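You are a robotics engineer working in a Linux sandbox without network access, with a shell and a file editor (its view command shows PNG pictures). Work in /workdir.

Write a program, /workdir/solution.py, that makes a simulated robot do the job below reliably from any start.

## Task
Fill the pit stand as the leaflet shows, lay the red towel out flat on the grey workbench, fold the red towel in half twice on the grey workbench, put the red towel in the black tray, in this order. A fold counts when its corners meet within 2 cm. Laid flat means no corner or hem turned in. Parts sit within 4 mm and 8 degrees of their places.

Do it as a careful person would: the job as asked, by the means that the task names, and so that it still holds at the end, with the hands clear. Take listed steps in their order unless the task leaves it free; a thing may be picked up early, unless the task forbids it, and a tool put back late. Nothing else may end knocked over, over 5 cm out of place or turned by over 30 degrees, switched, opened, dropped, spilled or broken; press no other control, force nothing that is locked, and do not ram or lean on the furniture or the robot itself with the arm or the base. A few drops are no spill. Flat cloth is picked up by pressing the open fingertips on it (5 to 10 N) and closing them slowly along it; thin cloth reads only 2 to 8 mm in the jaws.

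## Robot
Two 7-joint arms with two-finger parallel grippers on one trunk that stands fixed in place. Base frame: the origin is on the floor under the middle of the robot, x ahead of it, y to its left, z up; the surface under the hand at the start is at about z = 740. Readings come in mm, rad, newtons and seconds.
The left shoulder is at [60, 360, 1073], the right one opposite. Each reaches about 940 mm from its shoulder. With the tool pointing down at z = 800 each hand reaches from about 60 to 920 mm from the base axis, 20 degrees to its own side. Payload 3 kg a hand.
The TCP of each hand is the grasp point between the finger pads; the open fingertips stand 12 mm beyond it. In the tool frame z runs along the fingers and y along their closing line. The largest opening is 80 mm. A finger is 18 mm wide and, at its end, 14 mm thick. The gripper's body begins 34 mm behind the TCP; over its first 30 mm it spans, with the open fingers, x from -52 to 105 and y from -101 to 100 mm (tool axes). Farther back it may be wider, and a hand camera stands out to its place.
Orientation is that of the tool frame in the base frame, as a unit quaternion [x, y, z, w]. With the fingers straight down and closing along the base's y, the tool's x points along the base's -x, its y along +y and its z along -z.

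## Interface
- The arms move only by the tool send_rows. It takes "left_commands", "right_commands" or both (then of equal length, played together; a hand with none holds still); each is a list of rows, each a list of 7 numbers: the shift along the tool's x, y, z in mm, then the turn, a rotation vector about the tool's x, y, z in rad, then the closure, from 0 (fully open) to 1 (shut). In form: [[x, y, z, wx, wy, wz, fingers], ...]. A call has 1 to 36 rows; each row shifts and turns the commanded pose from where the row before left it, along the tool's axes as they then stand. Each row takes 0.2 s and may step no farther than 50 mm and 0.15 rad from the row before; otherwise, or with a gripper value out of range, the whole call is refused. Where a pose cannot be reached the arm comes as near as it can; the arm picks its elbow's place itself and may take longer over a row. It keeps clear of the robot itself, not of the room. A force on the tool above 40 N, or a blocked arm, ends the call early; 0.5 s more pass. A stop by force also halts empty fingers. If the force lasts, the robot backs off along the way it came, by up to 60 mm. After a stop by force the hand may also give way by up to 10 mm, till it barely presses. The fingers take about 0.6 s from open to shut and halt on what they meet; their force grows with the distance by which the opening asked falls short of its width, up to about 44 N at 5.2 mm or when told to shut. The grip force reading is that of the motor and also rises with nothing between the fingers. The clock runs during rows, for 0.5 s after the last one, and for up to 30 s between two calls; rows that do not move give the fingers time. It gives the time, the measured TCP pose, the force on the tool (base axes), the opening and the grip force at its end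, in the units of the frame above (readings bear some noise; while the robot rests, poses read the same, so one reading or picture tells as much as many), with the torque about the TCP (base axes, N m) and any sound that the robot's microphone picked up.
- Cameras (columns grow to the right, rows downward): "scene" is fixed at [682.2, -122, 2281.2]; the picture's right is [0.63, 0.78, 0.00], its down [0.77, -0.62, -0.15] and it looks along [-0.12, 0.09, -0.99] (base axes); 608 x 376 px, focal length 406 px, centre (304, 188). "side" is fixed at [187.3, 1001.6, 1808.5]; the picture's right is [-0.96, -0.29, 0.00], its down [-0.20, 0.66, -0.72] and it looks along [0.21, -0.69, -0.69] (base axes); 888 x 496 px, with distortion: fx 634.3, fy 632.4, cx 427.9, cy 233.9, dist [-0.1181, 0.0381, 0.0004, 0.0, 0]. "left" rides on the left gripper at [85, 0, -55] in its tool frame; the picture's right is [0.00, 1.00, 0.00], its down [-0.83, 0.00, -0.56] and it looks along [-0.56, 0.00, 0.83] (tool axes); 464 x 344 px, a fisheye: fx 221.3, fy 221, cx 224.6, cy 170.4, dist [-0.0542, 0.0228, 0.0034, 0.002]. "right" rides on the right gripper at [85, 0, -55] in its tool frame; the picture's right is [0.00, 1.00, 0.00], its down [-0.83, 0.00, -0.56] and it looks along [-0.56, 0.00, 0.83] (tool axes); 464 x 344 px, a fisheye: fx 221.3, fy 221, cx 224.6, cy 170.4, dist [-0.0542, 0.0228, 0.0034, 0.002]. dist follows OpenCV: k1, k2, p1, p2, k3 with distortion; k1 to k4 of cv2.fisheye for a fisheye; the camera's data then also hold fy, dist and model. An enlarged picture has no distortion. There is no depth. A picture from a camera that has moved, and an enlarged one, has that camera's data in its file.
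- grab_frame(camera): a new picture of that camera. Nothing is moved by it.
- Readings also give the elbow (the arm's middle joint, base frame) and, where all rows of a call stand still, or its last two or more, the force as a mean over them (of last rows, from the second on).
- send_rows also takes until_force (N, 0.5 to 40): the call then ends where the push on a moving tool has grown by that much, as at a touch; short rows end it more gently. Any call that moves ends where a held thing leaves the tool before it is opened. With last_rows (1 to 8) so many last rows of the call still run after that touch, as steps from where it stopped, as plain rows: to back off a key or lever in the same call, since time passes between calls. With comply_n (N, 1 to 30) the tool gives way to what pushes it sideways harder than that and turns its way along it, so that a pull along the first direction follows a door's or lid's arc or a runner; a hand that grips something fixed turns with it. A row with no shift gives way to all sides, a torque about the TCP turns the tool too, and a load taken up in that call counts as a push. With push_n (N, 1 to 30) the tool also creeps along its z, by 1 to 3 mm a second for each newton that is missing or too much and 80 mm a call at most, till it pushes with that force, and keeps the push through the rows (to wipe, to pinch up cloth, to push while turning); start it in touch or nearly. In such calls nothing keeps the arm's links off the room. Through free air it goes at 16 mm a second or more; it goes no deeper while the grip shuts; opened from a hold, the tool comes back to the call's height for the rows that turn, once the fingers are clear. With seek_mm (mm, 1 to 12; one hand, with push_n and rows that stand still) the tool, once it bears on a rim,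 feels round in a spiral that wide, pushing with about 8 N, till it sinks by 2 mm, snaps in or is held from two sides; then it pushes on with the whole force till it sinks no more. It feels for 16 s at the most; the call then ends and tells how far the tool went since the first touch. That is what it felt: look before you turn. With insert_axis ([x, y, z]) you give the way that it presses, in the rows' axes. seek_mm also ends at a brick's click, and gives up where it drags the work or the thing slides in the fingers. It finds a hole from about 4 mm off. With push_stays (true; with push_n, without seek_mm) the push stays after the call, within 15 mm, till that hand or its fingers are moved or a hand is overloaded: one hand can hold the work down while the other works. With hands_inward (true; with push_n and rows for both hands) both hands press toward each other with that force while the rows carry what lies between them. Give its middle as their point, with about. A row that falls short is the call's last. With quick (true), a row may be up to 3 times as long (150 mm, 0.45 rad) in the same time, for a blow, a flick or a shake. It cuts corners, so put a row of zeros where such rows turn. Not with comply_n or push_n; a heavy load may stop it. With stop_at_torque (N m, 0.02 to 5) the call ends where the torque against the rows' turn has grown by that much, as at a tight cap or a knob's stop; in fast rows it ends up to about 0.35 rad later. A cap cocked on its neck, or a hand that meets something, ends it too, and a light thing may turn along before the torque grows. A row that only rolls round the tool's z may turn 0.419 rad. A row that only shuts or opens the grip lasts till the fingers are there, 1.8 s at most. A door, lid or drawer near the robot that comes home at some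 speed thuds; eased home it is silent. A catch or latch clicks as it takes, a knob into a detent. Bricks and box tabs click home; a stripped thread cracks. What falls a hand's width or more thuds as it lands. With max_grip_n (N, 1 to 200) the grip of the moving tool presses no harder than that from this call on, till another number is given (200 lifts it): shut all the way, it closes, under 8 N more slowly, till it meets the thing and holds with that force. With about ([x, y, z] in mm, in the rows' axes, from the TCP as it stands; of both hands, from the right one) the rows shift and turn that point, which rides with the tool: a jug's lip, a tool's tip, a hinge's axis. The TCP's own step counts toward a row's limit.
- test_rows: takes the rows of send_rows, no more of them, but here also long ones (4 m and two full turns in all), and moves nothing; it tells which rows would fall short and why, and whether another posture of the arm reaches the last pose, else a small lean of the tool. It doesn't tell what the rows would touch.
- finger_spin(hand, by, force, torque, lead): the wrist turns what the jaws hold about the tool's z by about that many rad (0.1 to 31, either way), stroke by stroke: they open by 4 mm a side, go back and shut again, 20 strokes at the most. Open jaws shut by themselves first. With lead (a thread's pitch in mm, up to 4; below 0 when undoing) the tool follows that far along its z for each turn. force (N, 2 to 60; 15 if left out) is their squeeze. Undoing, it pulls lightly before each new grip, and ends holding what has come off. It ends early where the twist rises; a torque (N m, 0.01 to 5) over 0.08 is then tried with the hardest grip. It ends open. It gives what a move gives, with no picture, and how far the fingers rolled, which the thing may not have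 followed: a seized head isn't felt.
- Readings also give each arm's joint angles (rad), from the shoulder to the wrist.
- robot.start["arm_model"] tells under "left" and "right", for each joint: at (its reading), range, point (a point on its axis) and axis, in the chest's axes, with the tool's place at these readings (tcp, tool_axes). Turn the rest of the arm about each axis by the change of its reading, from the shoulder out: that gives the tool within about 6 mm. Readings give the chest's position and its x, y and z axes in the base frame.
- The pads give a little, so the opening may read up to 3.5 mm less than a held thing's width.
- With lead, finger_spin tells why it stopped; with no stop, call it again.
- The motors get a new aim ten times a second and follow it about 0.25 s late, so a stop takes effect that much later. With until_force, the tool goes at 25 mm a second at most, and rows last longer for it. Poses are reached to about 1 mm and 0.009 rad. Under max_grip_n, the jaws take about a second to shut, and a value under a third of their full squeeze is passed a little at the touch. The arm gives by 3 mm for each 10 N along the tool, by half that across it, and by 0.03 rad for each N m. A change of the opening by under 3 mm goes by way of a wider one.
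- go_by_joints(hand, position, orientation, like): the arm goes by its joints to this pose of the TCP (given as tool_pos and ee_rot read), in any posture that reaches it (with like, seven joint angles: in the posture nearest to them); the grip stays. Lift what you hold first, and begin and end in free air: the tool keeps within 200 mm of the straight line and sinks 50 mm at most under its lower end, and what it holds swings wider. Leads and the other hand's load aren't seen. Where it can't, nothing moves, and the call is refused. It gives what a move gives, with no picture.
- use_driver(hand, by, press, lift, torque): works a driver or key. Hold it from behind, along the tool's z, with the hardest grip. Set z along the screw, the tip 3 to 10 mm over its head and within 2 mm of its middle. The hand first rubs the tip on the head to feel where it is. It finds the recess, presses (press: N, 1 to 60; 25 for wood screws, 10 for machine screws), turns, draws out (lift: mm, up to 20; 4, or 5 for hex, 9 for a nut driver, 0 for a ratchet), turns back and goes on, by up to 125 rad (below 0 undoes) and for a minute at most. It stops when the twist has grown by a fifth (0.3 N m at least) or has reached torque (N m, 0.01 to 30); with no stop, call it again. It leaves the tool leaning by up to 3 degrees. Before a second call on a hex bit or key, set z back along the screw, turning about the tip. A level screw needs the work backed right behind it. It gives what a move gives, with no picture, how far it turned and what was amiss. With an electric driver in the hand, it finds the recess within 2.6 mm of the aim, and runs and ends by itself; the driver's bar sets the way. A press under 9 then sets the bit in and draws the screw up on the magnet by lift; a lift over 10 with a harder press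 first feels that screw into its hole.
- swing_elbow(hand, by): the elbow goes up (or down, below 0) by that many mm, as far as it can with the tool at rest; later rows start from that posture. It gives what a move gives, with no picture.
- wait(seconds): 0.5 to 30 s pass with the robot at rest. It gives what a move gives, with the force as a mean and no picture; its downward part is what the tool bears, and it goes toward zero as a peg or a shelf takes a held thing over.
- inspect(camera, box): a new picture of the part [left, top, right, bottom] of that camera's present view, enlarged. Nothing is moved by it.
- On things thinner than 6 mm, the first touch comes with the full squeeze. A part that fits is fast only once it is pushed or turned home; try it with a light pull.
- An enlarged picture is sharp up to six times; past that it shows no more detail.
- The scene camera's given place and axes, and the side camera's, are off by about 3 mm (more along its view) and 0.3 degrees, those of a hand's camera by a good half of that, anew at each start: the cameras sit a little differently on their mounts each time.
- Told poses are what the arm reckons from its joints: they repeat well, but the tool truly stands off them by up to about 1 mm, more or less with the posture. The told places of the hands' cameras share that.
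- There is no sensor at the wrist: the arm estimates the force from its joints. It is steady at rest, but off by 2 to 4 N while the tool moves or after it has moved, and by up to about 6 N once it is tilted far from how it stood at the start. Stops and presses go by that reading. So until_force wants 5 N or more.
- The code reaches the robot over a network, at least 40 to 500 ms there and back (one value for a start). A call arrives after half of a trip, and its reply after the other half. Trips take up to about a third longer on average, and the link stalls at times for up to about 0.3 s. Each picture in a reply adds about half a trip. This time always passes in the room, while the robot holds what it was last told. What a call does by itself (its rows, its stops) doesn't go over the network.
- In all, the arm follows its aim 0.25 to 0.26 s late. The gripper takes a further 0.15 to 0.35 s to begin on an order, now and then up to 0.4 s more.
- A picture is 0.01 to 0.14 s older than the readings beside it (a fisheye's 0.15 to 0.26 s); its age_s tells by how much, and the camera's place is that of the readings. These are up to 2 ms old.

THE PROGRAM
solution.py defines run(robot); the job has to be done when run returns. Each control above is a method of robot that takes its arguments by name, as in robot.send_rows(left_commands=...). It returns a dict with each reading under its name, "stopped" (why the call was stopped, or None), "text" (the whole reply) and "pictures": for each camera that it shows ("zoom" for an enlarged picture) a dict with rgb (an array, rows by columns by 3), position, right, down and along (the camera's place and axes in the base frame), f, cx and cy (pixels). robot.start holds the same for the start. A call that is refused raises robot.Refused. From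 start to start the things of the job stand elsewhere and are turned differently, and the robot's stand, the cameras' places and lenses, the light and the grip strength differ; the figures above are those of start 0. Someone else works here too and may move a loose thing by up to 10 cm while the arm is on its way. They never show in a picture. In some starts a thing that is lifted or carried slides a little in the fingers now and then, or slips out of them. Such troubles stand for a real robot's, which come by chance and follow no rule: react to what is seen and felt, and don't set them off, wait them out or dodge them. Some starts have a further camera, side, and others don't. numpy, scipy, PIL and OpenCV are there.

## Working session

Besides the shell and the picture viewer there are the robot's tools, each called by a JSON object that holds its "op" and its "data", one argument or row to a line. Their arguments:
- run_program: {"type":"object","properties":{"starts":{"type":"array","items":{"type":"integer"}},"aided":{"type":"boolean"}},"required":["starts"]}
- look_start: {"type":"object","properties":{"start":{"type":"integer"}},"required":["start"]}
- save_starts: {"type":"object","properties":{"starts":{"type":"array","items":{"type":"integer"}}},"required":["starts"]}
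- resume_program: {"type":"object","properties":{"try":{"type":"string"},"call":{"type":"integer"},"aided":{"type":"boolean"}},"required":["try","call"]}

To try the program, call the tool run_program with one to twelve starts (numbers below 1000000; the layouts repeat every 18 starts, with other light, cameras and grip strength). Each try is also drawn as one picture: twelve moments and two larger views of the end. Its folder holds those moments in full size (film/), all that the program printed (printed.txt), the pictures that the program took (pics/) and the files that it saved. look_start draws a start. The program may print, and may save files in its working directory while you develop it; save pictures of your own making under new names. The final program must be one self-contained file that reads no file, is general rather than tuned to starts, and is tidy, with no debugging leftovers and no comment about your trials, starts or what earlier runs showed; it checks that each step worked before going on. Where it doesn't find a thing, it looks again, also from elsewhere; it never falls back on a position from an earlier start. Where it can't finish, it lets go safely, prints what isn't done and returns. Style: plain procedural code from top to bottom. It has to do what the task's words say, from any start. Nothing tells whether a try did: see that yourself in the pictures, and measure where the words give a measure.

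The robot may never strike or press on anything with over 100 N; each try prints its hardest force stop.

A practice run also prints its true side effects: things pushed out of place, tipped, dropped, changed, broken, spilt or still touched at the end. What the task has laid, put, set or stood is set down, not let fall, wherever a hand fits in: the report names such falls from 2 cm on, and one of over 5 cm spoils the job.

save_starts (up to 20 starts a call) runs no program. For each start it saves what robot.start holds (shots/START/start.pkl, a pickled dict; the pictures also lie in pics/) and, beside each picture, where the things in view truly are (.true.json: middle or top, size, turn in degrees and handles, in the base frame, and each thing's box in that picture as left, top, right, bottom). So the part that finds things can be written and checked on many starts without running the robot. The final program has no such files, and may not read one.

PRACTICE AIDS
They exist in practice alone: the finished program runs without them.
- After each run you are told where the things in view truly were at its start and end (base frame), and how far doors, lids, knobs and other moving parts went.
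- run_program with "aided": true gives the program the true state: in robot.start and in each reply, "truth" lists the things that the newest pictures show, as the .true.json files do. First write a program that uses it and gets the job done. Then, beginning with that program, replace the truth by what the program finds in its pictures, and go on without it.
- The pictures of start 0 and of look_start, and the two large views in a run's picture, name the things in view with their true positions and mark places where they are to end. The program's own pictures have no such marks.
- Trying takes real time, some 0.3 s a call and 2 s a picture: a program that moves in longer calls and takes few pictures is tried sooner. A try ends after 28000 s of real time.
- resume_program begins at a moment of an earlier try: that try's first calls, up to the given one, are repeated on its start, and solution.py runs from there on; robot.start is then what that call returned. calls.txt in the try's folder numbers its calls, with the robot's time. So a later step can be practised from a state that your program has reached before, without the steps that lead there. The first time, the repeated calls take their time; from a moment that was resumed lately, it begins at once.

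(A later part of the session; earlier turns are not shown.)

{"op": "run_program", "data": {
  "starts": [87,89,82,77,73,80,84,74,75,78,81,88],
  "aided": true
}}

```text
start 87: the program ran to its end; ended at 921 s after 385 calls; force stops 0; side effects: none; picture: runs/031_start87/film.png
truly, at the start (base frame, mm): pit stand middle [351.0, 114.0, 751.0], turned -102.0 degrees; red oil tube middle [364.0, 268.0, 779.0], turned 78.0 degrees; yellow oil tube middle [423.0, 361.0, 779.0], turned -43.0 degrees; green oil tube middle [670.0, 334.0, 753.0], turned -80.0 degrees; hard case battery middle [648.0, 236.0, 769.0], turned -18.0 degrees; hard case battery middle [614.0, 44.0, 769.0], turned 69.0 degrees; purple nut driver middle [496.0, 190.0, 754.0], turned -90.0 degrees; orange nut driver middle [496.0, 286.0, 754.0], turned -90.0 degrees; teal nut driver middle [496.0, 94.0, 754.0], turned -90.0 degrees; pink nut driver middle [496.0, 238.0, 754.0], turned -90.0 degrees; silver nut driver middle [496.0, 142.0, 754.0], turned -90.0 degrees; red towel middle [692.0, -433.0, 758.0], its own corners [[673.0, -415.0, 743.0], [582.0, -474.0, 743.0], [805.0, -529.0, 744.0], [739.0, -288.0, 744.0]], 37% lying open; grey workbench top [670.0, -60.0, 740.0], turned 90.0 degrees; towel tray top [413.0, -332.0, 744.0], turned -93.0 degrees; orange t-shirt middle [670.0, 434.0, 775.0], its own corners (two of the hem, then the upper outer ends) [[674.0, 515.0, 742.0], [693.0, 439.0, 741.0], [571.0, 418.0, 741.0], [743.0, 495.0, 743.0]], the middle of its top edge [617.0, 342.0, 742.0], 17% lying open; pit kit board middle [530.0, 190.0, 743.0], turned -90.0 degrees
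truly, at the end (base frame, mm): pit stand middle [350.0, 114.0, 751.0], turned -103.0 degrees; red oil tube middle [392.0, 185.0, 784.0], turned 66.0 degrees; yellow oil tube middle [383.0, 144.0, 784.0], turned -67.0 degrees; green oil tube middle [673.0, 324.0, 752.0], turned -84.0 degrees; hard case battery middle [365.0, 64.0, 774.0], turned 77.0 degrees; hard case battery middle [356.0, 26.0, 774.0], turned -102.0 degrees; purple nut driver middle [341.0, 205.0, 791.0], turned -163.0 degrees; orange nut driver middle [332.0, 162.0, 791.0], turned -43.0 degrees; teal nut driver middle [323.0, 121.0, 791.0], turned -44.0 degrees; pink nut driver middle [313.0, 79.0, 791.0], turned -43.0 degrees; silver nut driver middle [304.0, 36.0, 791.0], turned -164.0 degrees; red towel middle [692.0, -433.0, 758.0], its own corners [[673.0, -415.0, 743.0], [582.0, -474.0, 743.0], [805.0, -529.0, 744.0], [739.0, -288.0, 744.0]], 37% lying open; grey workbench top [670.0, -60.0, 740.0], turned 90.0 degrees; towel tray top [413.0, -332.0, 744.0], turned -93.0 degrees; orange t-shirt middle [671.0, 433.0, 767.0], its own corners (two of the hem, then the upper outer ends) [[674.0, 515.0, 742.0], [693.0, 439.0, 741.0], [571.0, 418.0, 741.0], [743.0, 495.0, 743.0]], the middle of its top edge [610.0, 348.0, 742.0], 18% lying open; pit kit board middle [530.0, 190.0, 743.0], turned -90.0 degrees
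Stopped, because the hand met something on its way down to the green tube for hole 3. Not done: seat the green tube for hole 3; lay the towel flat; fold it once; fold it again; put it in the tray, with the tray at its place.

start 89: the program ran to its end; ended at 1222 s after 736 calls; force stops 0; side effects: none; picture: runs/031_start89/film.png
truly, at the start (base frame, mm): pit stand middle [342.0, 185.0, 751.0], turned 82.0 degrees; red oil tube middle [655.0, 54.0, 779.0], turned -23.0 degrees; yellow oil tube middle [660.0, 168.0, 779.0], turned 30.0 degrees; green oil tube middle [602.0, 191.0, 785.0], turned -96.0 degrees; hard case battery middle [383.0, 349.0, 769.0], turned 97.0 degrees; hard case battery middle [556.0, -6.0, 769.0], turned 130.0 degrees; purple nut driver middle [496.0, 190.0, 754.0], turned -90.0 degrees; orange nut driver middle [496.0, 286.0, 754.0], turned -90.0 degrees; teal nut driver middle [496.0, 94.0, 754.0], turned -90.0 degrees; pink nut driver middle [496.0, 238.0, 754.0], turned -90.0 degrees; silver nut driver middle [496.0, 142.0, 754.0], turned -90.0 degrees; red towel middle [671.0, -391.0, 759.0], its own corners [[648.0, -380.0, 743.0], [589.0, -477.0, 743.0], [809.0, -439.0, 744.0], [651.0, -240.0, 744.0]], 38% lying open; grey workbench top [670.0, -60.0, 740.0], turned 90.0 degrees; towel tray top [386.0, -367.0, 744.0], turned -92.0 degrees; black tray middle [386.0, -367.0, 755.0], turned -92.0 degrees; orange t-shirt middle [670.0, 434.0, 775.0], its own corners (two of the hem, then the upper outer ends) [[674.0, 515.0, 742.0], [693.0, 439.0, 741.0], [571.0, 418.0, 741.0], [743.0, 495.0, 743.0]], the middle of its top edge [617.0, 342.0, 742.0], 17% lying open
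truly, at the end (base frame, mm): pit stand middle [342.0, 185.0, 751.0], turned 82.0 degrees; red oil tube middle [305.0, 111.0, 784.0], turned 9.0 degrees; yellow oil tube middle [312.0, 153.0, 784.0], turned -53.0 degrees; green oil tube middle [317.0, 194.0, 784.0], turned -11.0 degrees; hard case battery middle [329.0, 272.0, 774.0], turned -98.0 degrees; hard case battery middle [322.0, 234.0, 774.0], turned -98.0 degrees; purple nut driver middle [358.0, 96.0, 791.0], turned 22.0 degrees; orange nut driver middle [365.0, 139.0, 791.0], turned 142.0 degrees; teal nut driver middle [370.0, 181.0, 791.0], turned 141.0 degrees; pink nut driver middle [376.0, 224.0, 791.0], turned 142.0 degrees; silver nut driver middle [382.0, 267.0, 791.0], turned 142.0 degrees; red towel middle [376.0, -361.0, 756.0], its own corners [[434.0, -283.0, 764.0], [452.0, -274.0, 752.0], [449.0, -292.0, 752.0], [442.0, -293.0, 747.0]], 28% lying open; grey workbench top [670.0, -60.0, 740.0], turned 90.0 degrees; towel tray top [384.0, -367.0, 744.0], turned -93.0 degrees
The stand is filled, and the towel lies folded in the tray.

start 82: the program ran to its end; ended at 2001 s after 901 calls; force stops 0; side effects: towel tray was pushed out of place; pit towel is still touched; picture: runs/031_start82/film.png
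truly, at the start (base frame, mm): pit stand middle [338.0, 290.0, 751.0], turned -95.0 degrees; red oil tube middle [637.0, 399.0, 779.0], turned -152.0 degrees; yellow oil tube middle [581.0, 153.0, 779.0], turned 77.0 degrees; green oil tube middle [492.0, 132.0, 779.0], turned 115.0 degrees; hard case battery middle [588.0, 93.0, 769.0], turned -4.0 degrees; hard case battery middle [677.0, 289.0, 769.0], turned 3.0 degrees; purple nut driver middle [496.0, 340.0, 754.0], turned -90.0 degrees; orange nut driver middle [496.0, 436.0, 754.0], turned -90.0 degrees; teal nut driver middle [496.0, 244.0, 754.0], turned -90.0 degrees; pink nut driver middle [496.0, 388.0, 754.0], turned -90.0 degrees; silver nut driver middle [496.0, 292.0, 754.0], turned -90.0 degrees; red towel middle [680.0, -238.0, 760.0], its own corners [[657.0, -218.0, 743.0], [593.0, -320.0, 743.0], [814.0, -295.0, 744.0], [676.0, -93.0, 744.0]], 37% lying open; grey workbench top [670.0, 90.0, 740.0], turned 90.0 degrees; towel tray top [394.0, -277.0, 744.0], turned -84.0 degrees; pit kit board middle [530.0, 340.0, 743.0], turned -90.0 degrees; pit stand leaflet middle [831.0, 251.0, 873.0], turned -90.0 degrees
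truly, at the end (base frame, mm): pit stand middle [338.0, 290.0, 751.0], turned -95.0 degrees; red oil tube middle [370.0, 366.0, 784.0], turned -108.0 degrees; yellow oil tube middle [366.0, 323.0, 784.0], turned 74.0 degrees; green oil tube middle [363.0, 282.0, 784.0], turned 111.0 degrees; hard case battery middle [357.0, 204.0, 774.0], turned -95.0 degrees; hard case battery middle [360.0, 242.0, 774.0], turned 85.0 degrees; purple nut driver middle [317.0, 378.0, 791.0], turned 25.0 degrees; orange nut driver middle [314.0, 335.0, 791.0], turned 25.0 degrees; teal nut driver middle [310.0, 292.0, 791.0], turned 25.0 degrees; pink nut driver middle [307.0, 249.0, 791.0], turned 25.0 degrees; silver nut driver middle [303.0, 207.0, 791.0], turned 25.0 degrees; red towel middle [571.0, 26.0, 752.0], its own corners [[626.0, 128.0, 753.0], [558.0, 80.0, 760.0], [618.0, 114.0, 743.0], [628.0, 116.0, 750.0]], 28% lying open; grey workbench top [670.0, 90.0, 740.0], turned 90.0 degrees; towel tray top [480.0, -398.0, 744.0], turned -84.0 degrees; pit kit board middle [530.0, 340.0, 743.0], turned -90.0 degrees; black tray middle [480.0, -398.0, 755.0], turned -84.0 degrees
TimeoutError()

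start 77: the program ran to its end; ended at 1095 s after 984 calls; force stops 0; side effects: oil yellow on the floor; picture: runs/031_start77/film.png
truly, at the start (base frame, mm): pit stand middle [332.0, 299.0, 751.0], turned -95.0 degrees; red oil tube middle [669.0, 175.0, 779.0], turned 86.0 degrees; yellow oil tube middle [480.0, 156.0, 779.0], turned 0.0 degrees; green oil tube middle [672.0, 223.0, 779.0], turned 12.0 degrees; hard case battery middle [586.0, 377.0, 775.0], turned -158.0 degrees; hard case battery middle [649.0, 355.0, 769.0], turned 6.0 degrees; purple nut driver middle [496.0, 290.0, 754.0], turned -90.0 degrees; orange nut driver middle [496.0, 386.0, 754.0], turned -90.0 degrees; teal nut driver middle [496.0, 194.0, 754.0], turned -90.0 degrees; pink nut driver middle [496.0, 338.0, 754.0], turned -90.0 degrees; silver nut driver middle [496.0, 242.0, 754.0], turned -90.0 degrees; red towel middle [686.0, -277.0, 758.0], its own corners [[669.0, -256.0, 743.0], [577.0, -317.0, 743.0], [793.0, -378.0, 743.0], [739.0, -134.0, 744.0]], 37% lying open; grey workbench top [670.0, 40.0, 740.0], turned 90.0 degrees; towel tray top [398.0, -271.0, 744.0], turned -80.0 degrees; black tray middle [398.0, -271.0, 755.0], turned -80.0 degrees; pit kit board middle [530.0, 290.0, 743.0], turned -90.0 degrees
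truly, at the end (base frame, mm): pit stand middle [332.0, 299.0, 751.0], turned -95.0 degrees; red oil tube middle [364.0, 375.0, 784.0], turned -155.0 degrees; yellow oil tube middle [361.0, -116.0, 13.0], turned 68.0 degrees; green oil tube middle [357.0, 291.0, 784.0], turned -23.0 degrees; hard case battery middle [351.0, 213.0, 774.0], turned -95.0 degrees; hard case battery middle [354.0, 250.0, 774.0], turned 85.0 degrees; purple nut driver middle [311.0, 387.0, 791.0], turned 146.0 degrees; orange nut driver middle [308.0, 344.0, 791.0], turned 25.0 degrees; teal nut driver middle [304.0, 301.0, 791.0], turned 26.0 degrees; pink nut driver middle [301.0, 258.0, 791.0], turned 26.0 degrees; silver nut driver middle [298.0, 215.0, 791.0], turned 26.0 degrees; red towel middle [686.0, -277.0, 758.0], its own corners [[669.0, -256.0, 743.0], [577.0, -317.0, 743.0], [793.0, -378.0, 743.0], [739.0, -134.0, 744.0]], 37% lying open; grey workbench top [670.0, 40.0, 740.0], turned 90.0 degrees; towel tray top [398.0, -271.0, 744.0], turned -80.0 degrees; black tray middle [398.0, -271.0, 755.0], turned -80.0 degrees
Stopped, because the yellow tube for hole 2 is not seen. Not done: seat the yellow tube for hole 2; lay the towel flat; fold it once; fold it again; put it in the tray, with the tray at its place.

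start 73: the program ran to its end; ended at 1155 s after 648 calls; force stops 1, the hardest at 40 N; side effects: none; picture: runs/031_start73/film.png
truly, at the start (base frame, mm): pit stand middle [455.0, 257.0, 751.0], turned -100.0 degrees; red oil tube middle [576.0, -14.0, 779.0], turned -140.0 degrees; yellow oil tube middle [736.0, 9.0, 779.0], turned 77.0 degrees; green oil tube middle [426.0, 83.0, 779.0], turned 127.0 degrees; hard case battery middle [610.0, -66.0, 769.0], turned 3.0 degrees; hard case battery middle [776.0, 153.0, 769.0], turned -141.0 degrees; purple nut driver middle [596.0, 190.0, 754.0], turned -90.0 degrees; orange nut driver middle [596.0, 286.0, 754.0], turned -90.0 degrees; teal nut driver middle [596.0, 94.0, 754.0], turned -90.0 degrees; pink nut driver middle [596.0, 238.0, 754.0], turned -90.0 degrees; silver nut driver middle [596.0, 142.0, 754.0], turned -90.0 degrees; red towel middle [773.0, -359.0, 759.0], its own corners [[750.0, -349.0, 743.0], [692.0, -447.0, 743.0], [911.0, -406.0, 744.0], [758.0, -210.0, 744.0]], 39% lying open; grey workbench top [770.0, -60.0, 740.0], turned 90.0 degrees; towel tray top [493.0, -435.0, 744.0], turned -85.0 degrees; black tray middle [493.0, -435.0, 755.0], turned -85.0 degrees; pit kit board middle [630.0, 190.0, 743.0], turned -90.0 degrees
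truly, at the end (base frame, mm): pit stand middle [454.0, 258.0, 751.0], turned -100.0 degrees; red oil tube middle [493.0, 330.0, 784.0], turned -77.0 degrees; yellow oil tube middle [486.0, 288.0, 784.0], turned 86.0 degrees; green oil tube middle [479.0, 247.0, 784.0], turned 176.0 degrees; hard case battery middle [465.0, 171.0, 774.0], turned 80.0 degrees; hard case battery middle [472.0, 208.0, 774.0], turned -100.0 degrees; purple nut driver middle [442.0, 348.0, 791.0], turned -160.0 degrees; orange nut driver middle [435.0, 305.0, 791.0], turned 19.0 degrees; teal nut driver middle [427.0, 263.0, 791.0], turned -160.0 degrees; pink nut driver middle [419.0, 220.0, 791.0], turned -41.0 degrees; silver nut driver middle [411.0, 178.0, 791.0], turned -160.0 degrees; red towel middle [488.0, -442.0, 757.0], its own corners [[534.0, -365.0, 747.0], [540.0, -354.0, 749.0], [552.0, -344.0, 750.0], [548.0, -364.0, 766.0]], 28% lying open; grey workbench top [770.0, -60.0, 740.0], turned 90.0 degrees; towel tray top [493.0, -435.0, 744.0], turned -85.0 degrees
The stand is filled, and the towel lies folded in the tray.

start 80: the program ran to its end; ended at 821 s after 417 calls; force stops 0; side effects: none; picture: runs/031_start80/film.png
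truly, at the start (base frame, mm): pit stand middle [436.0, 435.0, 751.0], turned -81.0 degrees; red oil tube middle [534.0, 42.0, 779.0], turned -47.0 degrees; yellow oil tube middle [592.0, 502.0, 779.0], turned -127.0 degrees; green oil tube middle [678.0, 362.0, 785.0], turned 145.0 degrees; hard case battery middle [504.0, 181.0, 769.0], turned -31.0 degrees; hard case battery middle [536.0, 504.0, 769.0], turned 175.0 degrees; purple nut driver middle [597.0, 340.0, 754.0], turned -88.0 degrees; orange nut driver middle [593.0, 436.0, 754.0], turned -88.0 degrees; teal nut driver middle [600.0, 244.0, 754.0], turned -88.0 degrees; pink nut driver middle [595.0, 388.0, 754.0], turned -88.0 degrees; silver nut driver middle [598.0, 292.0, 754.0], turned -88.0 degrees; red towel middle [791.0, -252.0, 758.0], its own corners [[771.0, -233.0, 743.0], [684.0, -299.0, 743.0], [910.0, -343.0, 744.0], [828.0, -101.0, 744.0]], 38% lying open; grey workbench top [770.0, 90.0, 740.0], turned 90.0 degrees; towel tray top [514.0, -200.0, 744.0], turned -85.0 degrees; pit kit board middle [631.0, 341.0, 743.0], turned -88.0 degrees; black tray middle [514.0, -200.0, 755.0], turned -85.0 degrees
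truly, at the end (base frame, mm): pit stand middle [436.0, 435.0, 751.0], turned -81.0 degrees; red oil tube middle [449.0, 516.0, 784.0], turned -37.0 degrees; yellow oil tube middle [455.0, 475.0, 784.0], turned -31.0 degrees; green oil tube middle [463.0, 433.0, 784.0], turned -156.0 degrees; hard case battery middle [469.0, 393.0, 774.0], turned 99.0 degrees; hard case battery middle [475.0, 356.0, 774.0], turned 99.0 degrees; purple nut driver middle [394.0, 515.0, 791.0], turned -141.0 degrees; orange nut driver middle [402.0, 473.0, 791.0], turned -21.0 degrees; teal nut driver middle [409.0, 430.0, 791.0], turned -21.0 degrees; pink nut driver middle [416.0, 388.0, 791.0], turned 39.0 degrees; silver nut driver middle [515.0, 93.0, 786.0], turned 36.0 degrees; red towel middle [791.0, -252.0, 758.0], its own corners [[771.0, -233.0, 743.0], [684.0, -299.0, 743.0], [910.0, -343.0, 744.0], [828.0, -101.0, 744.0]], 38% lying open; grey workbench top [770.0, 90.0, 740.0], turned 90.0 degrees; towel tray top [514.0, -200.0, 744.0], turned -85.0 degrees; pit kit board middle [631.0, 341.0, 743.0], turned -88.0 degrees; black tray middle [514.0, -200.0, 755.0], turned -85.0 degrees
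Stopped, because no hand can get at the silver driver for hole 10. Not done: seat the silver driver for hole 10; lay the towel flat; fold it once; fold it again; put it in the tray, with the tray at its place.

start 84: the program ran to its end; ended at 959 s after 582 calls; force stops 0; side effects: none; picture: runs/031_start84/film.png
truly, at the start (base frame, mm): pit stand middle [458.0, 304.0, 751.0], turned 82.0 degrees; red oil tube middle [488.0, 3.0, 779.0], turned 92.0 degrees; yellow oil tube middle [756.0, 224.0, 779.0], turned 127.0 degrees; green oil tube middle [678.0, 88.0, 779.0], turned -8.0 degrees; hard case battery middle [777.0, 343.0, 769.0], turned 23.0 degrees; hard case battery middle [702.0, 137.0, 756.0], turned 154.0 degrees; purple nut driver middle [596.0, 290.0, 754.0], turned -90.0 degrees; orange nut driver middle [596.0, 386.0, 754.0], turned -90.0 degrees; teal nut driver middle [596.0, 194.0, 754.0], turned -90.0 degrees; pink nut driver middle [596.0, 338.0, 754.0], turned -90.0 degrees; silver nut driver middle [596.0, 242.0, 754.0], turned -90.0 degrees; red towel middle [786.0, -249.0, 758.0], its own corners [[753.0, -239.0, 743.0], [704.0, -335.0, 743.0], [933.0, -281.0, 744.0], [779.0, -100.0, 744.0]], 37% lying open; grey workbench top [770.0, 40.0, 740.0], turned 90.0 degrees; towel tray top [500.0, -246.0, 744.0], turned -84.0 degrees; black tray middle [500.0, -246.0, 755.0], turned -84.0 degrees; pit kit board middle [630.0, 290.0, 743.0], turned -90.0 degrees
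truly, at the end (base frame, mm): pit stand middle [458.0, 304.0, 751.0], turned 82.0 degrees; red oil tube middle [422.0, 231.0, 784.0], turned 85.0 degrees; yellow oil tube middle [428.0, 272.0, 784.0], turned 44.0 degrees; green oil tube middle [433.0, 314.0, 784.0], turned 44.0 degrees; hard case battery middle [439.0, 353.0, 774.0], turned -98.0 degrees; hard case battery middle [444.0, 391.0, 774.0], turned 82.0 degrees; purple nut driver middle [474.0, 214.0, 791.0], turned 82.0 degrees; orange nut driver middle [480.0, 257.0, 791.0], turned -159.0 degrees; teal nut driver middle [486.0, 300.0, 791.0], turned 141.0 degrees; pink nut driver middle [492.0, 343.0, 791.0], turned -39.0 degrees; silver nut driver middle [498.0, 385.0, 791.0], turned 141.0 degrees; red towel middle [479.0, -254.0, 756.0], its own corners [[530.0, -178.0, 747.0], [540.0, -177.0, 751.0], [555.0, -165.0, 751.0], [537.0, -171.0, 768.0]], 29% lying open; grey workbench top [770.0, 40.0, 740.0], turned 90.0 degrees; towel tray top [497.0, -247.0, 744.0], turned -84.0 degrees; black tray middle [497.0, -247.0, 755.0], turned -84.0 degrees
The stand is filled, and the towel lies folded in the tray.

start 74: the program ran to its end; ended at 945 s after 587 calls; force stops 0; side effects: none; picture: runs/031_start74/film.png
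truly, at the start (base frame, mm): pit stand middle [446.0, 336.0, 751.0], turned -101.0 degrees; red oil tube middle [754.0, 160.0, 779.0], turned -25.0 degrees; yellow oil tube middle [591.0, 508.0, 779.0], turned -92.0 degrees; green oil tube middle [744.0, 327.0, 779.0], turned 42.0 degrees; hard case battery middle [530.0, 484.0, 769.0], turned -163.0 degrees; hard case battery middle [687.0, 141.0, 769.0], turned -6.0 degrees; purple nut driver middle [596.0, 290.0, 754.0], turned -90.0 degrees; orange nut driver middle [596.0, 386.0, 754.0], turned -90.0 degrees; teal nut driver middle [596.0, 194.0, 754.0], turned -90.0 degrees; pink nut driver middle [596.0, 338.0, 754.0], turned -90.0 degrees; silver nut driver middle [596.0, 242.0, 754.0], turned -90.0 degrees; red towel middle [778.0, -360.0, 759.0], its own corners [[755.0, -336.0, 743.0], [670.0, -404.0, 743.0], [888.0, -458.0, 744.0], [825.0, -216.0, 744.0]], 38% lying open; grey workbench top [770.0, 40.0, 740.0], turned 90.0 degrees; towel tray top [489.0, -333.0, 744.0], turned -89.0 degrees; pit kit board middle [630.0, 290.0, 743.0], turned -90.0 degrees; black tray middle [489.0, -333.0, 755.0], turned -89.0 degrees
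truly, at the end (base frame, mm): pit stand middle [440.0, 336.0, 751.0], turned -103.0 degrees; red oil tube middle [483.0, 406.0, 784.0], turned -67.0 degrees; yellow oil tube middle [473.0, 365.0, 784.0], turned -39.0 degrees; green oil tube middle [464.0, 324.0, 784.0], turned 90.0 degrees; hard case battery middle [456.0, 286.0, 774.0], turned -103.0 degrees; hard case battery middle [448.0, 248.0, 774.0], turned 78.0 degrees; purple nut driver middle [432.0, 426.0, 791.0], turned 137.0 degrees; orange nut driver middle [423.0, 384.0, 791.0], turned 17.0 degrees; teal nut driver middle [413.0, 342.0, 791.0], turned -43.0 degrees; pink nut driver middle [404.0, 300.0, 791.0], turned 17.0 degrees; silver nut driver middle [395.0, 258.0, 791.0], turned 17.0 degrees; red towel middle [467.0, -347.0, 756.0], its own corners [[533.0, -273.0, 747.0], [538.0, -266.0, 753.0], [539.0, -264.0, 760.0], [523.0, -276.0, 769.0]], 27% lying open; grey workbench top [770.0, 40.0, 740.0], turned 90.0 degrees; towel tray top [484.0, -328.0, 744.0], turned -89.0 degrees
The stand is filled, and the towel lies folded in the tray.

start 75: the program ran to its end; ended at 1271 s after 789 calls; force stops 0; side effects: none; picture: runs/031_start75/film.png
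truly, at the start (base frame, mm): pit stand middle [326.0, 386.0, 751.0], turned -86.0 degrees; red oil tube middle [520.0, 205.0, 779.0], turned -15.0 degrees; yellow oil tube middle [646.0, 308.0, 779.0], turned 105.0 degrees; green oil tube middle [576.0, 413.0, 785.0], turned -38.0 degrees; hard case battery middle [683.0, 375.0, 769.0], turned 145.0 degrees; hard case battery middle [410.0, 178.0, 769.0], turned -75.0 degrees; purple nut driver middle [496.0, 340.0, 754.0], turned -90.0 degrees; orange nut driver middle [496.0, 436.0, 754.0], turned -90.0 degrees; teal nut driver middle [496.0, 244.0, 754.0], turned -90.0 degrees; pink nut driver middle [496.0, 388.0, 754.0], turned -90.0 degrees; silver nut driver middle [496.0, 292.0, 754.0], turned -90.0 degrees; red towel middle [700.0, -229.0, 759.0], its own corners [[665.0, -208.0, 743.0], [618.0, -326.0, 743.0], [835.0, -287.0, 744.0], [669.0, -76.0, 744.0]], 42% lying open; grey workbench top [670.0, 90.0, 740.0], turned 90.0 degrees; towel tray top [393.0, -282.0, 744.0], turned -96.0 degrees; pit kit board middle [530.0, 340.0, 743.0], turned -90.0 degrees; pit stand leaflet middle [840.0, 264.0, 873.0], turned -95.0 degrees
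truly, at the end (base frame, mm): pit stand middle [326.0, 386.0, 751.0], turned -86.0 degrees; red oil tube middle [346.0, 465.0, 784.0], turned -81.0 degrees; yellow oil tube middle [349.0, 423.0, 784.0], turned 172.0 degrees; green oil tube middle [352.0, 382.0, 784.0], turned 84.0 degrees; hard case battery middle [355.0, 341.0, 774.0], turned -85.0 degrees; hard case battery middle [359.0, 303.0, 774.0], turned -86.0 degrees; purple nut driver middle [291.0, 469.0, 791.0], turned 92.0 degrees; orange nut driver middle [295.0, 426.0, 791.0], turned -26.0 degrees; teal nut driver middle [299.0, 383.0, 791.0], turned 35.0 degrees; pink nut driver middle [301.0, 341.0, 791.0], turned 34.0 degrees; silver nut driver middle [305.0, 297.0, 791.0], turned 34.0 degrees; red towel middle [372.0, -295.0, 756.0], its own corners [[448.0, -228.0, 747.0], [455.0, -249.0, 751.0], [459.0, -234.0, 753.0], [460.0, -235.0, 762.0]], 27% lying open; grey workbench top [670.0, 90.0, 740.0], turned 90.0 degrees; towel tray top [399.0, -283.0, 744.0], turned -99.0 degrees; black tray middle [399.0, -283.0, 755.0], turned -99.0 degrees
The stand is filled, and the towel lies folded in the tray.

start 78: the program ran to its end; ended at 1326 s after 895 calls; force stops 0; side effects: pit pack on the floor; picture: runs/031_start78/film.png
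truly, at the start (base frame, mm): pit stand middle [347.0, 393.0, 751.0], turned -91.0 degrees; red oil tube middle [540.0, 24.0, 779.0], turned 47.0 degrees; yellow oil tube middle [661.0, 339.0, 779.0], turned -126.0 degrees; green oil tube middle [667.0, 290.0, 779.0], turned -157.0 degrees; hard case battery middle [601.0, 156.0, 769.0], turned 86.0 degrees; hard case battery middle [394.0, 214.0, 769.0], turned 71.0 degrees; purple nut driver middle [496.0, 290.0, 754.0], turned -90.0 degrees; orange nut driver middle [496.0, 386.0, 754.0], turned -90.0 degrees; teal nut driver middle [496.0, 194.0, 754.0], turned -90.0 degrees; pink nut driver middle [496.0, 338.0, 754.0], turned -90.0 degrees; silver nut driver middle [496.0, 242.0, 754.0], turned -90.0 degrees; red towel middle [681.0, -319.0, 758.0], its own corners [[659.0, -302.0, 743.0], [576.0, -370.0, 743.0], [800.0, -406.0, 744.0], [726.0, -185.0, 744.0]], 36% lying open; grey workbench top [670.0, 40.0, 740.0], turned 90.0 degrees; towel tray top [383.0, -277.0, 744.0], turned -92.0 degrees; pit kit board middle [530.0, 290.0, 743.0], turned -90.0 degrees; black tray middle [383.0, -277.0, 755.0], turned -92.0 degrees
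truly, at the end (base frame, mm): pit stand middle [347.0, 393.0, 751.0], turned -91.0 degrees; red oil tube middle [374.0, 470.0, 784.0], turned -119.0 degrees; yellow oil tube middle [373.0, 428.0, 784.0], turned -132.0 degrees; green oil tube middle [373.0, 386.0, 784.0], turned -22.0 degrees; hard case battery middle [373.0, 346.0, 774.0], turned -91.0 degrees; hard case battery middle [-20.0, 385.0, 9.0], turned 43.0 degrees; purple nut driver middle [320.0, 480.0, 791.0], turned 148.0 degrees; orange nut driver middle [524.0, 366.0, 754.0], turned -109.0 degrees; teal nut driver middle [319.0, 393.0, 791.0], turned 150.0 degrees; pink nut driver middle [496.0, 338.0, 754.0], turned -90.0 degrees; silver nut driver middle [318.0, 307.0, 791.0], turned 90.0 degrees; red towel middle [681.0, -319.0, 758.0], its own corners [[659.0, -302.0, 743.0], [576.0, -370.0, 743.0], [800.0, -406.0, 744.0], [726.0, -185.0, 744.0]], 36% lying open; grey workbench top [670.0, 40.0, 740.0], turned 90.0 degrees; towel tray top [383.0, -277.0, 744.0], turned -92.0 degrees; black tray middle [383.0, -277.0, 755.0], turned -92.0 degrees
Stopped, because the black battery for hole 5 is no longer where it was. Not done: seat the black battery for hole 5; seat the orange driver for hole 7; seat the pink driver for hole 9; lay the towel flat; fold it once; fold it again; put it in the tray, with the tray at its place.

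start 81: the program ran to its end; ended at 1253 s after 754 calls; force stops 0; side effects: none; picture: runs/031_start81/film.png
truly, at the start (base frame, mm): pit stand middle [355.0, 290.0, 751.0], turned -90.0 degrees; red oil tube middle [630.0, 122.0, 779.0], turned 15.0 degrees; yellow oil tube middle [665.0, 214.0, 779.0], turned 144.0 degrees; green oil tube middle [678.0, 304.0, 779.0], turned 95.0 degrees; hard case battery middle [275.0, 328.0, 769.0], turned 21.0 degrees; hard case battery middle [681.0, 389.0, 769.0], turned 72.0 degrees; purple nut driver middle [496.0, 290.0, 754.0], turned -90.0 degrees; orange nut driver middle [496.0, 386.0, 754.0], turned -90.0 degrees; teal nut driver middle [496.0, 194.0, 754.0], turned -90.0 degrees; pink nut driver middle [496.0, 338.0, 754.0], turned -90.0 degrees; silver nut driver middle [496.0, 242.0, 754.0], turned -90.0 degrees; red towel middle [686.0, -309.0, 758.0], its own corners [[666.0, -287.0, 743.0], [573.0, -346.0, 743.0], [814.0, -394.0, 744.0], [749.0, -175.0, 744.0]], 37% lying open; grey workbench top [670.0, 40.0, 740.0], turned 90.0 degrees; towel tray top [395.0, -267.0, 744.0], turned -87.0 degrees; pit kit board middle [530.0, 290.0, 743.0], turned -90.0 degrees; black tray middle [395.0, -267.0, 755.0], turned -87.0 degrees
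truly, at the end (base frame, mm): pit stand middle [354.0, 289.0, 751.0], turned -90.0 degrees; red oil tube middle [381.0, 368.0, 784.0], turned -15.0 degrees; yellow oil tube middle [381.0, 326.0, 784.0], turned 175.0 degrees; green oil tube middle [381.0, 283.0, 784.0], turned 180.0 degrees; hard case battery middle [380.0, 205.0, 774.0], turned 90.0 degrees; hard case battery middle [381.0, 244.0, 774.0], turned -90.0 degrees; purple nut driver middle [327.0, 375.0, 791.0], turned 91.0 degrees; orange nut driver middle [327.0, 332.0, 791.0], turned 30.0 degrees; teal nut driver middle [327.0, 289.0, 791.0], turned 30.0 degrees; pink nut driver middle [326.0, 247.0, 791.0], turned 150.0 degrees; silver nut driver middle [326.0, 203.0, 791.0], turned -31.0 degrees; red towel middle [385.0, -272.0, 757.0], its own corners [[449.0, -192.0, 747.0], [459.0, -207.0, 752.0], [451.0, -189.0, 754.0], [456.0, -199.0, 764.0]], 26% lying open; grey workbench top [670.0, 40.0, 740.0], turned 90.0 degrees; towel tray top [396.0, -270.0, 744.0], turned -87.0 degrees; black tray middle [396.0, -270.0, 755.0], turned -87.0 degrees
The stand is filled, and the towel lies folded in the tray.

start 88: the program ran to its end; ended at 1068 s after 531 calls; force stops 0; side effects: none; picture: runs/031_start88/film.png
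truly, at the start (base frame, mm): pit stand middle [383.0, 282.0, 751.0], turned -92.0 degrees; red oil tube middle [545.0, 433.0, 779.0], turned 161.0 degrees; yellow oil tube middle [561.0, 5.0, 779.0], turned 46.0 degrees; green oil tube middle [719.0, 119.0, 779.0], turned 142.0 degrees; hard case battery middle [703.0, 366.0, 749.0], turned 130.0 degrees; hard case battery middle [724.0, 290.0, 769.0], turned 86.0 degrees; purple nut driver middle [546.0, 240.0, 754.0], turned -90.0 degrees; orange nut driver middle [546.0, 336.0, 754.0], turned -90.0 degrees; teal nut driver middle [546.0, 144.0, 754.0], turned -90.0 degrees; pink nut driver middle [546.0, 288.0, 754.0], turned -90.0 degrees; silver nut driver middle [546.0, 192.0, 754.0], turned -90.0 degrees; red towel middle [731.0, -392.0, 758.0], its own corners [[708.0, -377.0, 743.0], [632.0, -460.0, 743.0], [840.0, -467.0, 743.0], [747.0, -238.0, 744.0]], 38% lying open; grey workbench top [720.0, -10.0, 740.0], turned 90.0 degrees; towel tray top [436.0, -356.0, 744.0], turned -90.0 degrees; pit kit board middle [580.0, 240.0, 743.0], turned -90.0 degrees; black tray middle [436.0, -356.0, 755.0], turned -90.0 degrees
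truly, at the end (base frame, mm): pit stand middle [383.0, 282.0, 751.0], turned -92.0 degrees; red oil tube middle [410.0, 359.0, 784.0], turned 166.0 degrees; yellow oil tube middle [410.0, 317.0, 784.0], turned 165.0 degrees; green oil tube middle [408.0, 275.0, 784.0], turned -143.0 degrees; hard case battery middle [407.0, 198.0, 774.0], turned -92.0 degrees; hard case battery middle [408.0, 236.0, 774.0], turned 89.0 degrees; purple nut driver middle [357.0, 369.0, 791.0], turned 88.0 degrees; orange nut driver middle [356.0, 326.0, 791.0], turned 28.0 degrees; teal nut driver middle [355.0, 283.0, 791.0], turned 28.0 degrees; pink nut driver middle [354.0, 240.0, 791.0], turned 28.0 degrees; silver nut driver middle [353.0, 197.0, 791.0], turned -33.0 degrees; red towel middle [431.0, -361.0, 756.0], its own corners [[504.0, -286.0, 747.0], [512.0, -282.0, 752.0], [511.0, -281.0, 758.0], [379.0, -376.0, 775.0]], 27% lying open; grey workbench top [720.0, -10.0, 740.0], turned 90.0 degrees; towel tray top [435.0, -354.0, 744.0], turned -91.0 degrees; black tray middle [435.0, -354.0, 755.0], turned -91.0 degrees
The stand is filled, and the towel lies folded in the tray.
```

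```bash
cd /workdir && ls src tmp | head -80 && wc src/*.py && cat mk
```

```text
src:
a_core.py
b_cam.py
c_fit.py
d_scene.py
dev.py
e_stand.py
f_cloth.py
g_towel.py
h_run.py
shim.py
x0.py
x1.py
x2.py
x3.py
x4.py

tmp:
a.py
b.py
battery.png
d1.py
driver.png
dry.py
e.py
e1.py
ed.py
f1.py
f2.out
f2.py
f_old.py
fake.py
fits0.pkl
fits7.pkl
g_old.py
held_battery.pkl
held_driver.pkl
held_tube.pkl
kin.py
lg
lib.py
m1.py
m2.py
m3.py
m4.py
m5.py
m6.py
m7.py
mont.py
o1
o2
ortho.py
q1.py
q10.py
q11.py
q12.py
q2.py
q3.py
q4.py
q5.py
q6.py
q7.py
q8.py
q9.py
s1.py
s2.py
scenes0.png
scenes1.png
sheets.pkl
src_029
sum.py
t1.py
t10.py
t11.py
t12.py
t2.py
t3.py
t4.py
t5.py
t6.py
   509   2695  21803 src/a_core.py
    91    452   4116 src/b_cam.py
   245   1616  12884 src/c_fit.py
   260   1508  12688 src/d_scene.py
    51    203   2975 src/dev.py
   527   3160  25713 src/e_stand.py
   132    787   6385 src/f_cloth.py
   452   2864  22605 src/g_towel.py
    25    107    975 src/h_run.py
    18    237   2629 src/shim.py
   106    401   6255 src/x0.py
     6     15    228 src/x1.py
    10     26    457 src/x2.py
    22    161   1565 src/x3.py
     5     14    199 src/x4.py
  2459  14246 121477 total
#!/bin/bash
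cd /workdir; : > solution.py; for p in "$@"; do cat src/$p.py >> solution.py; done; python3 -m py_compile solution.py
```

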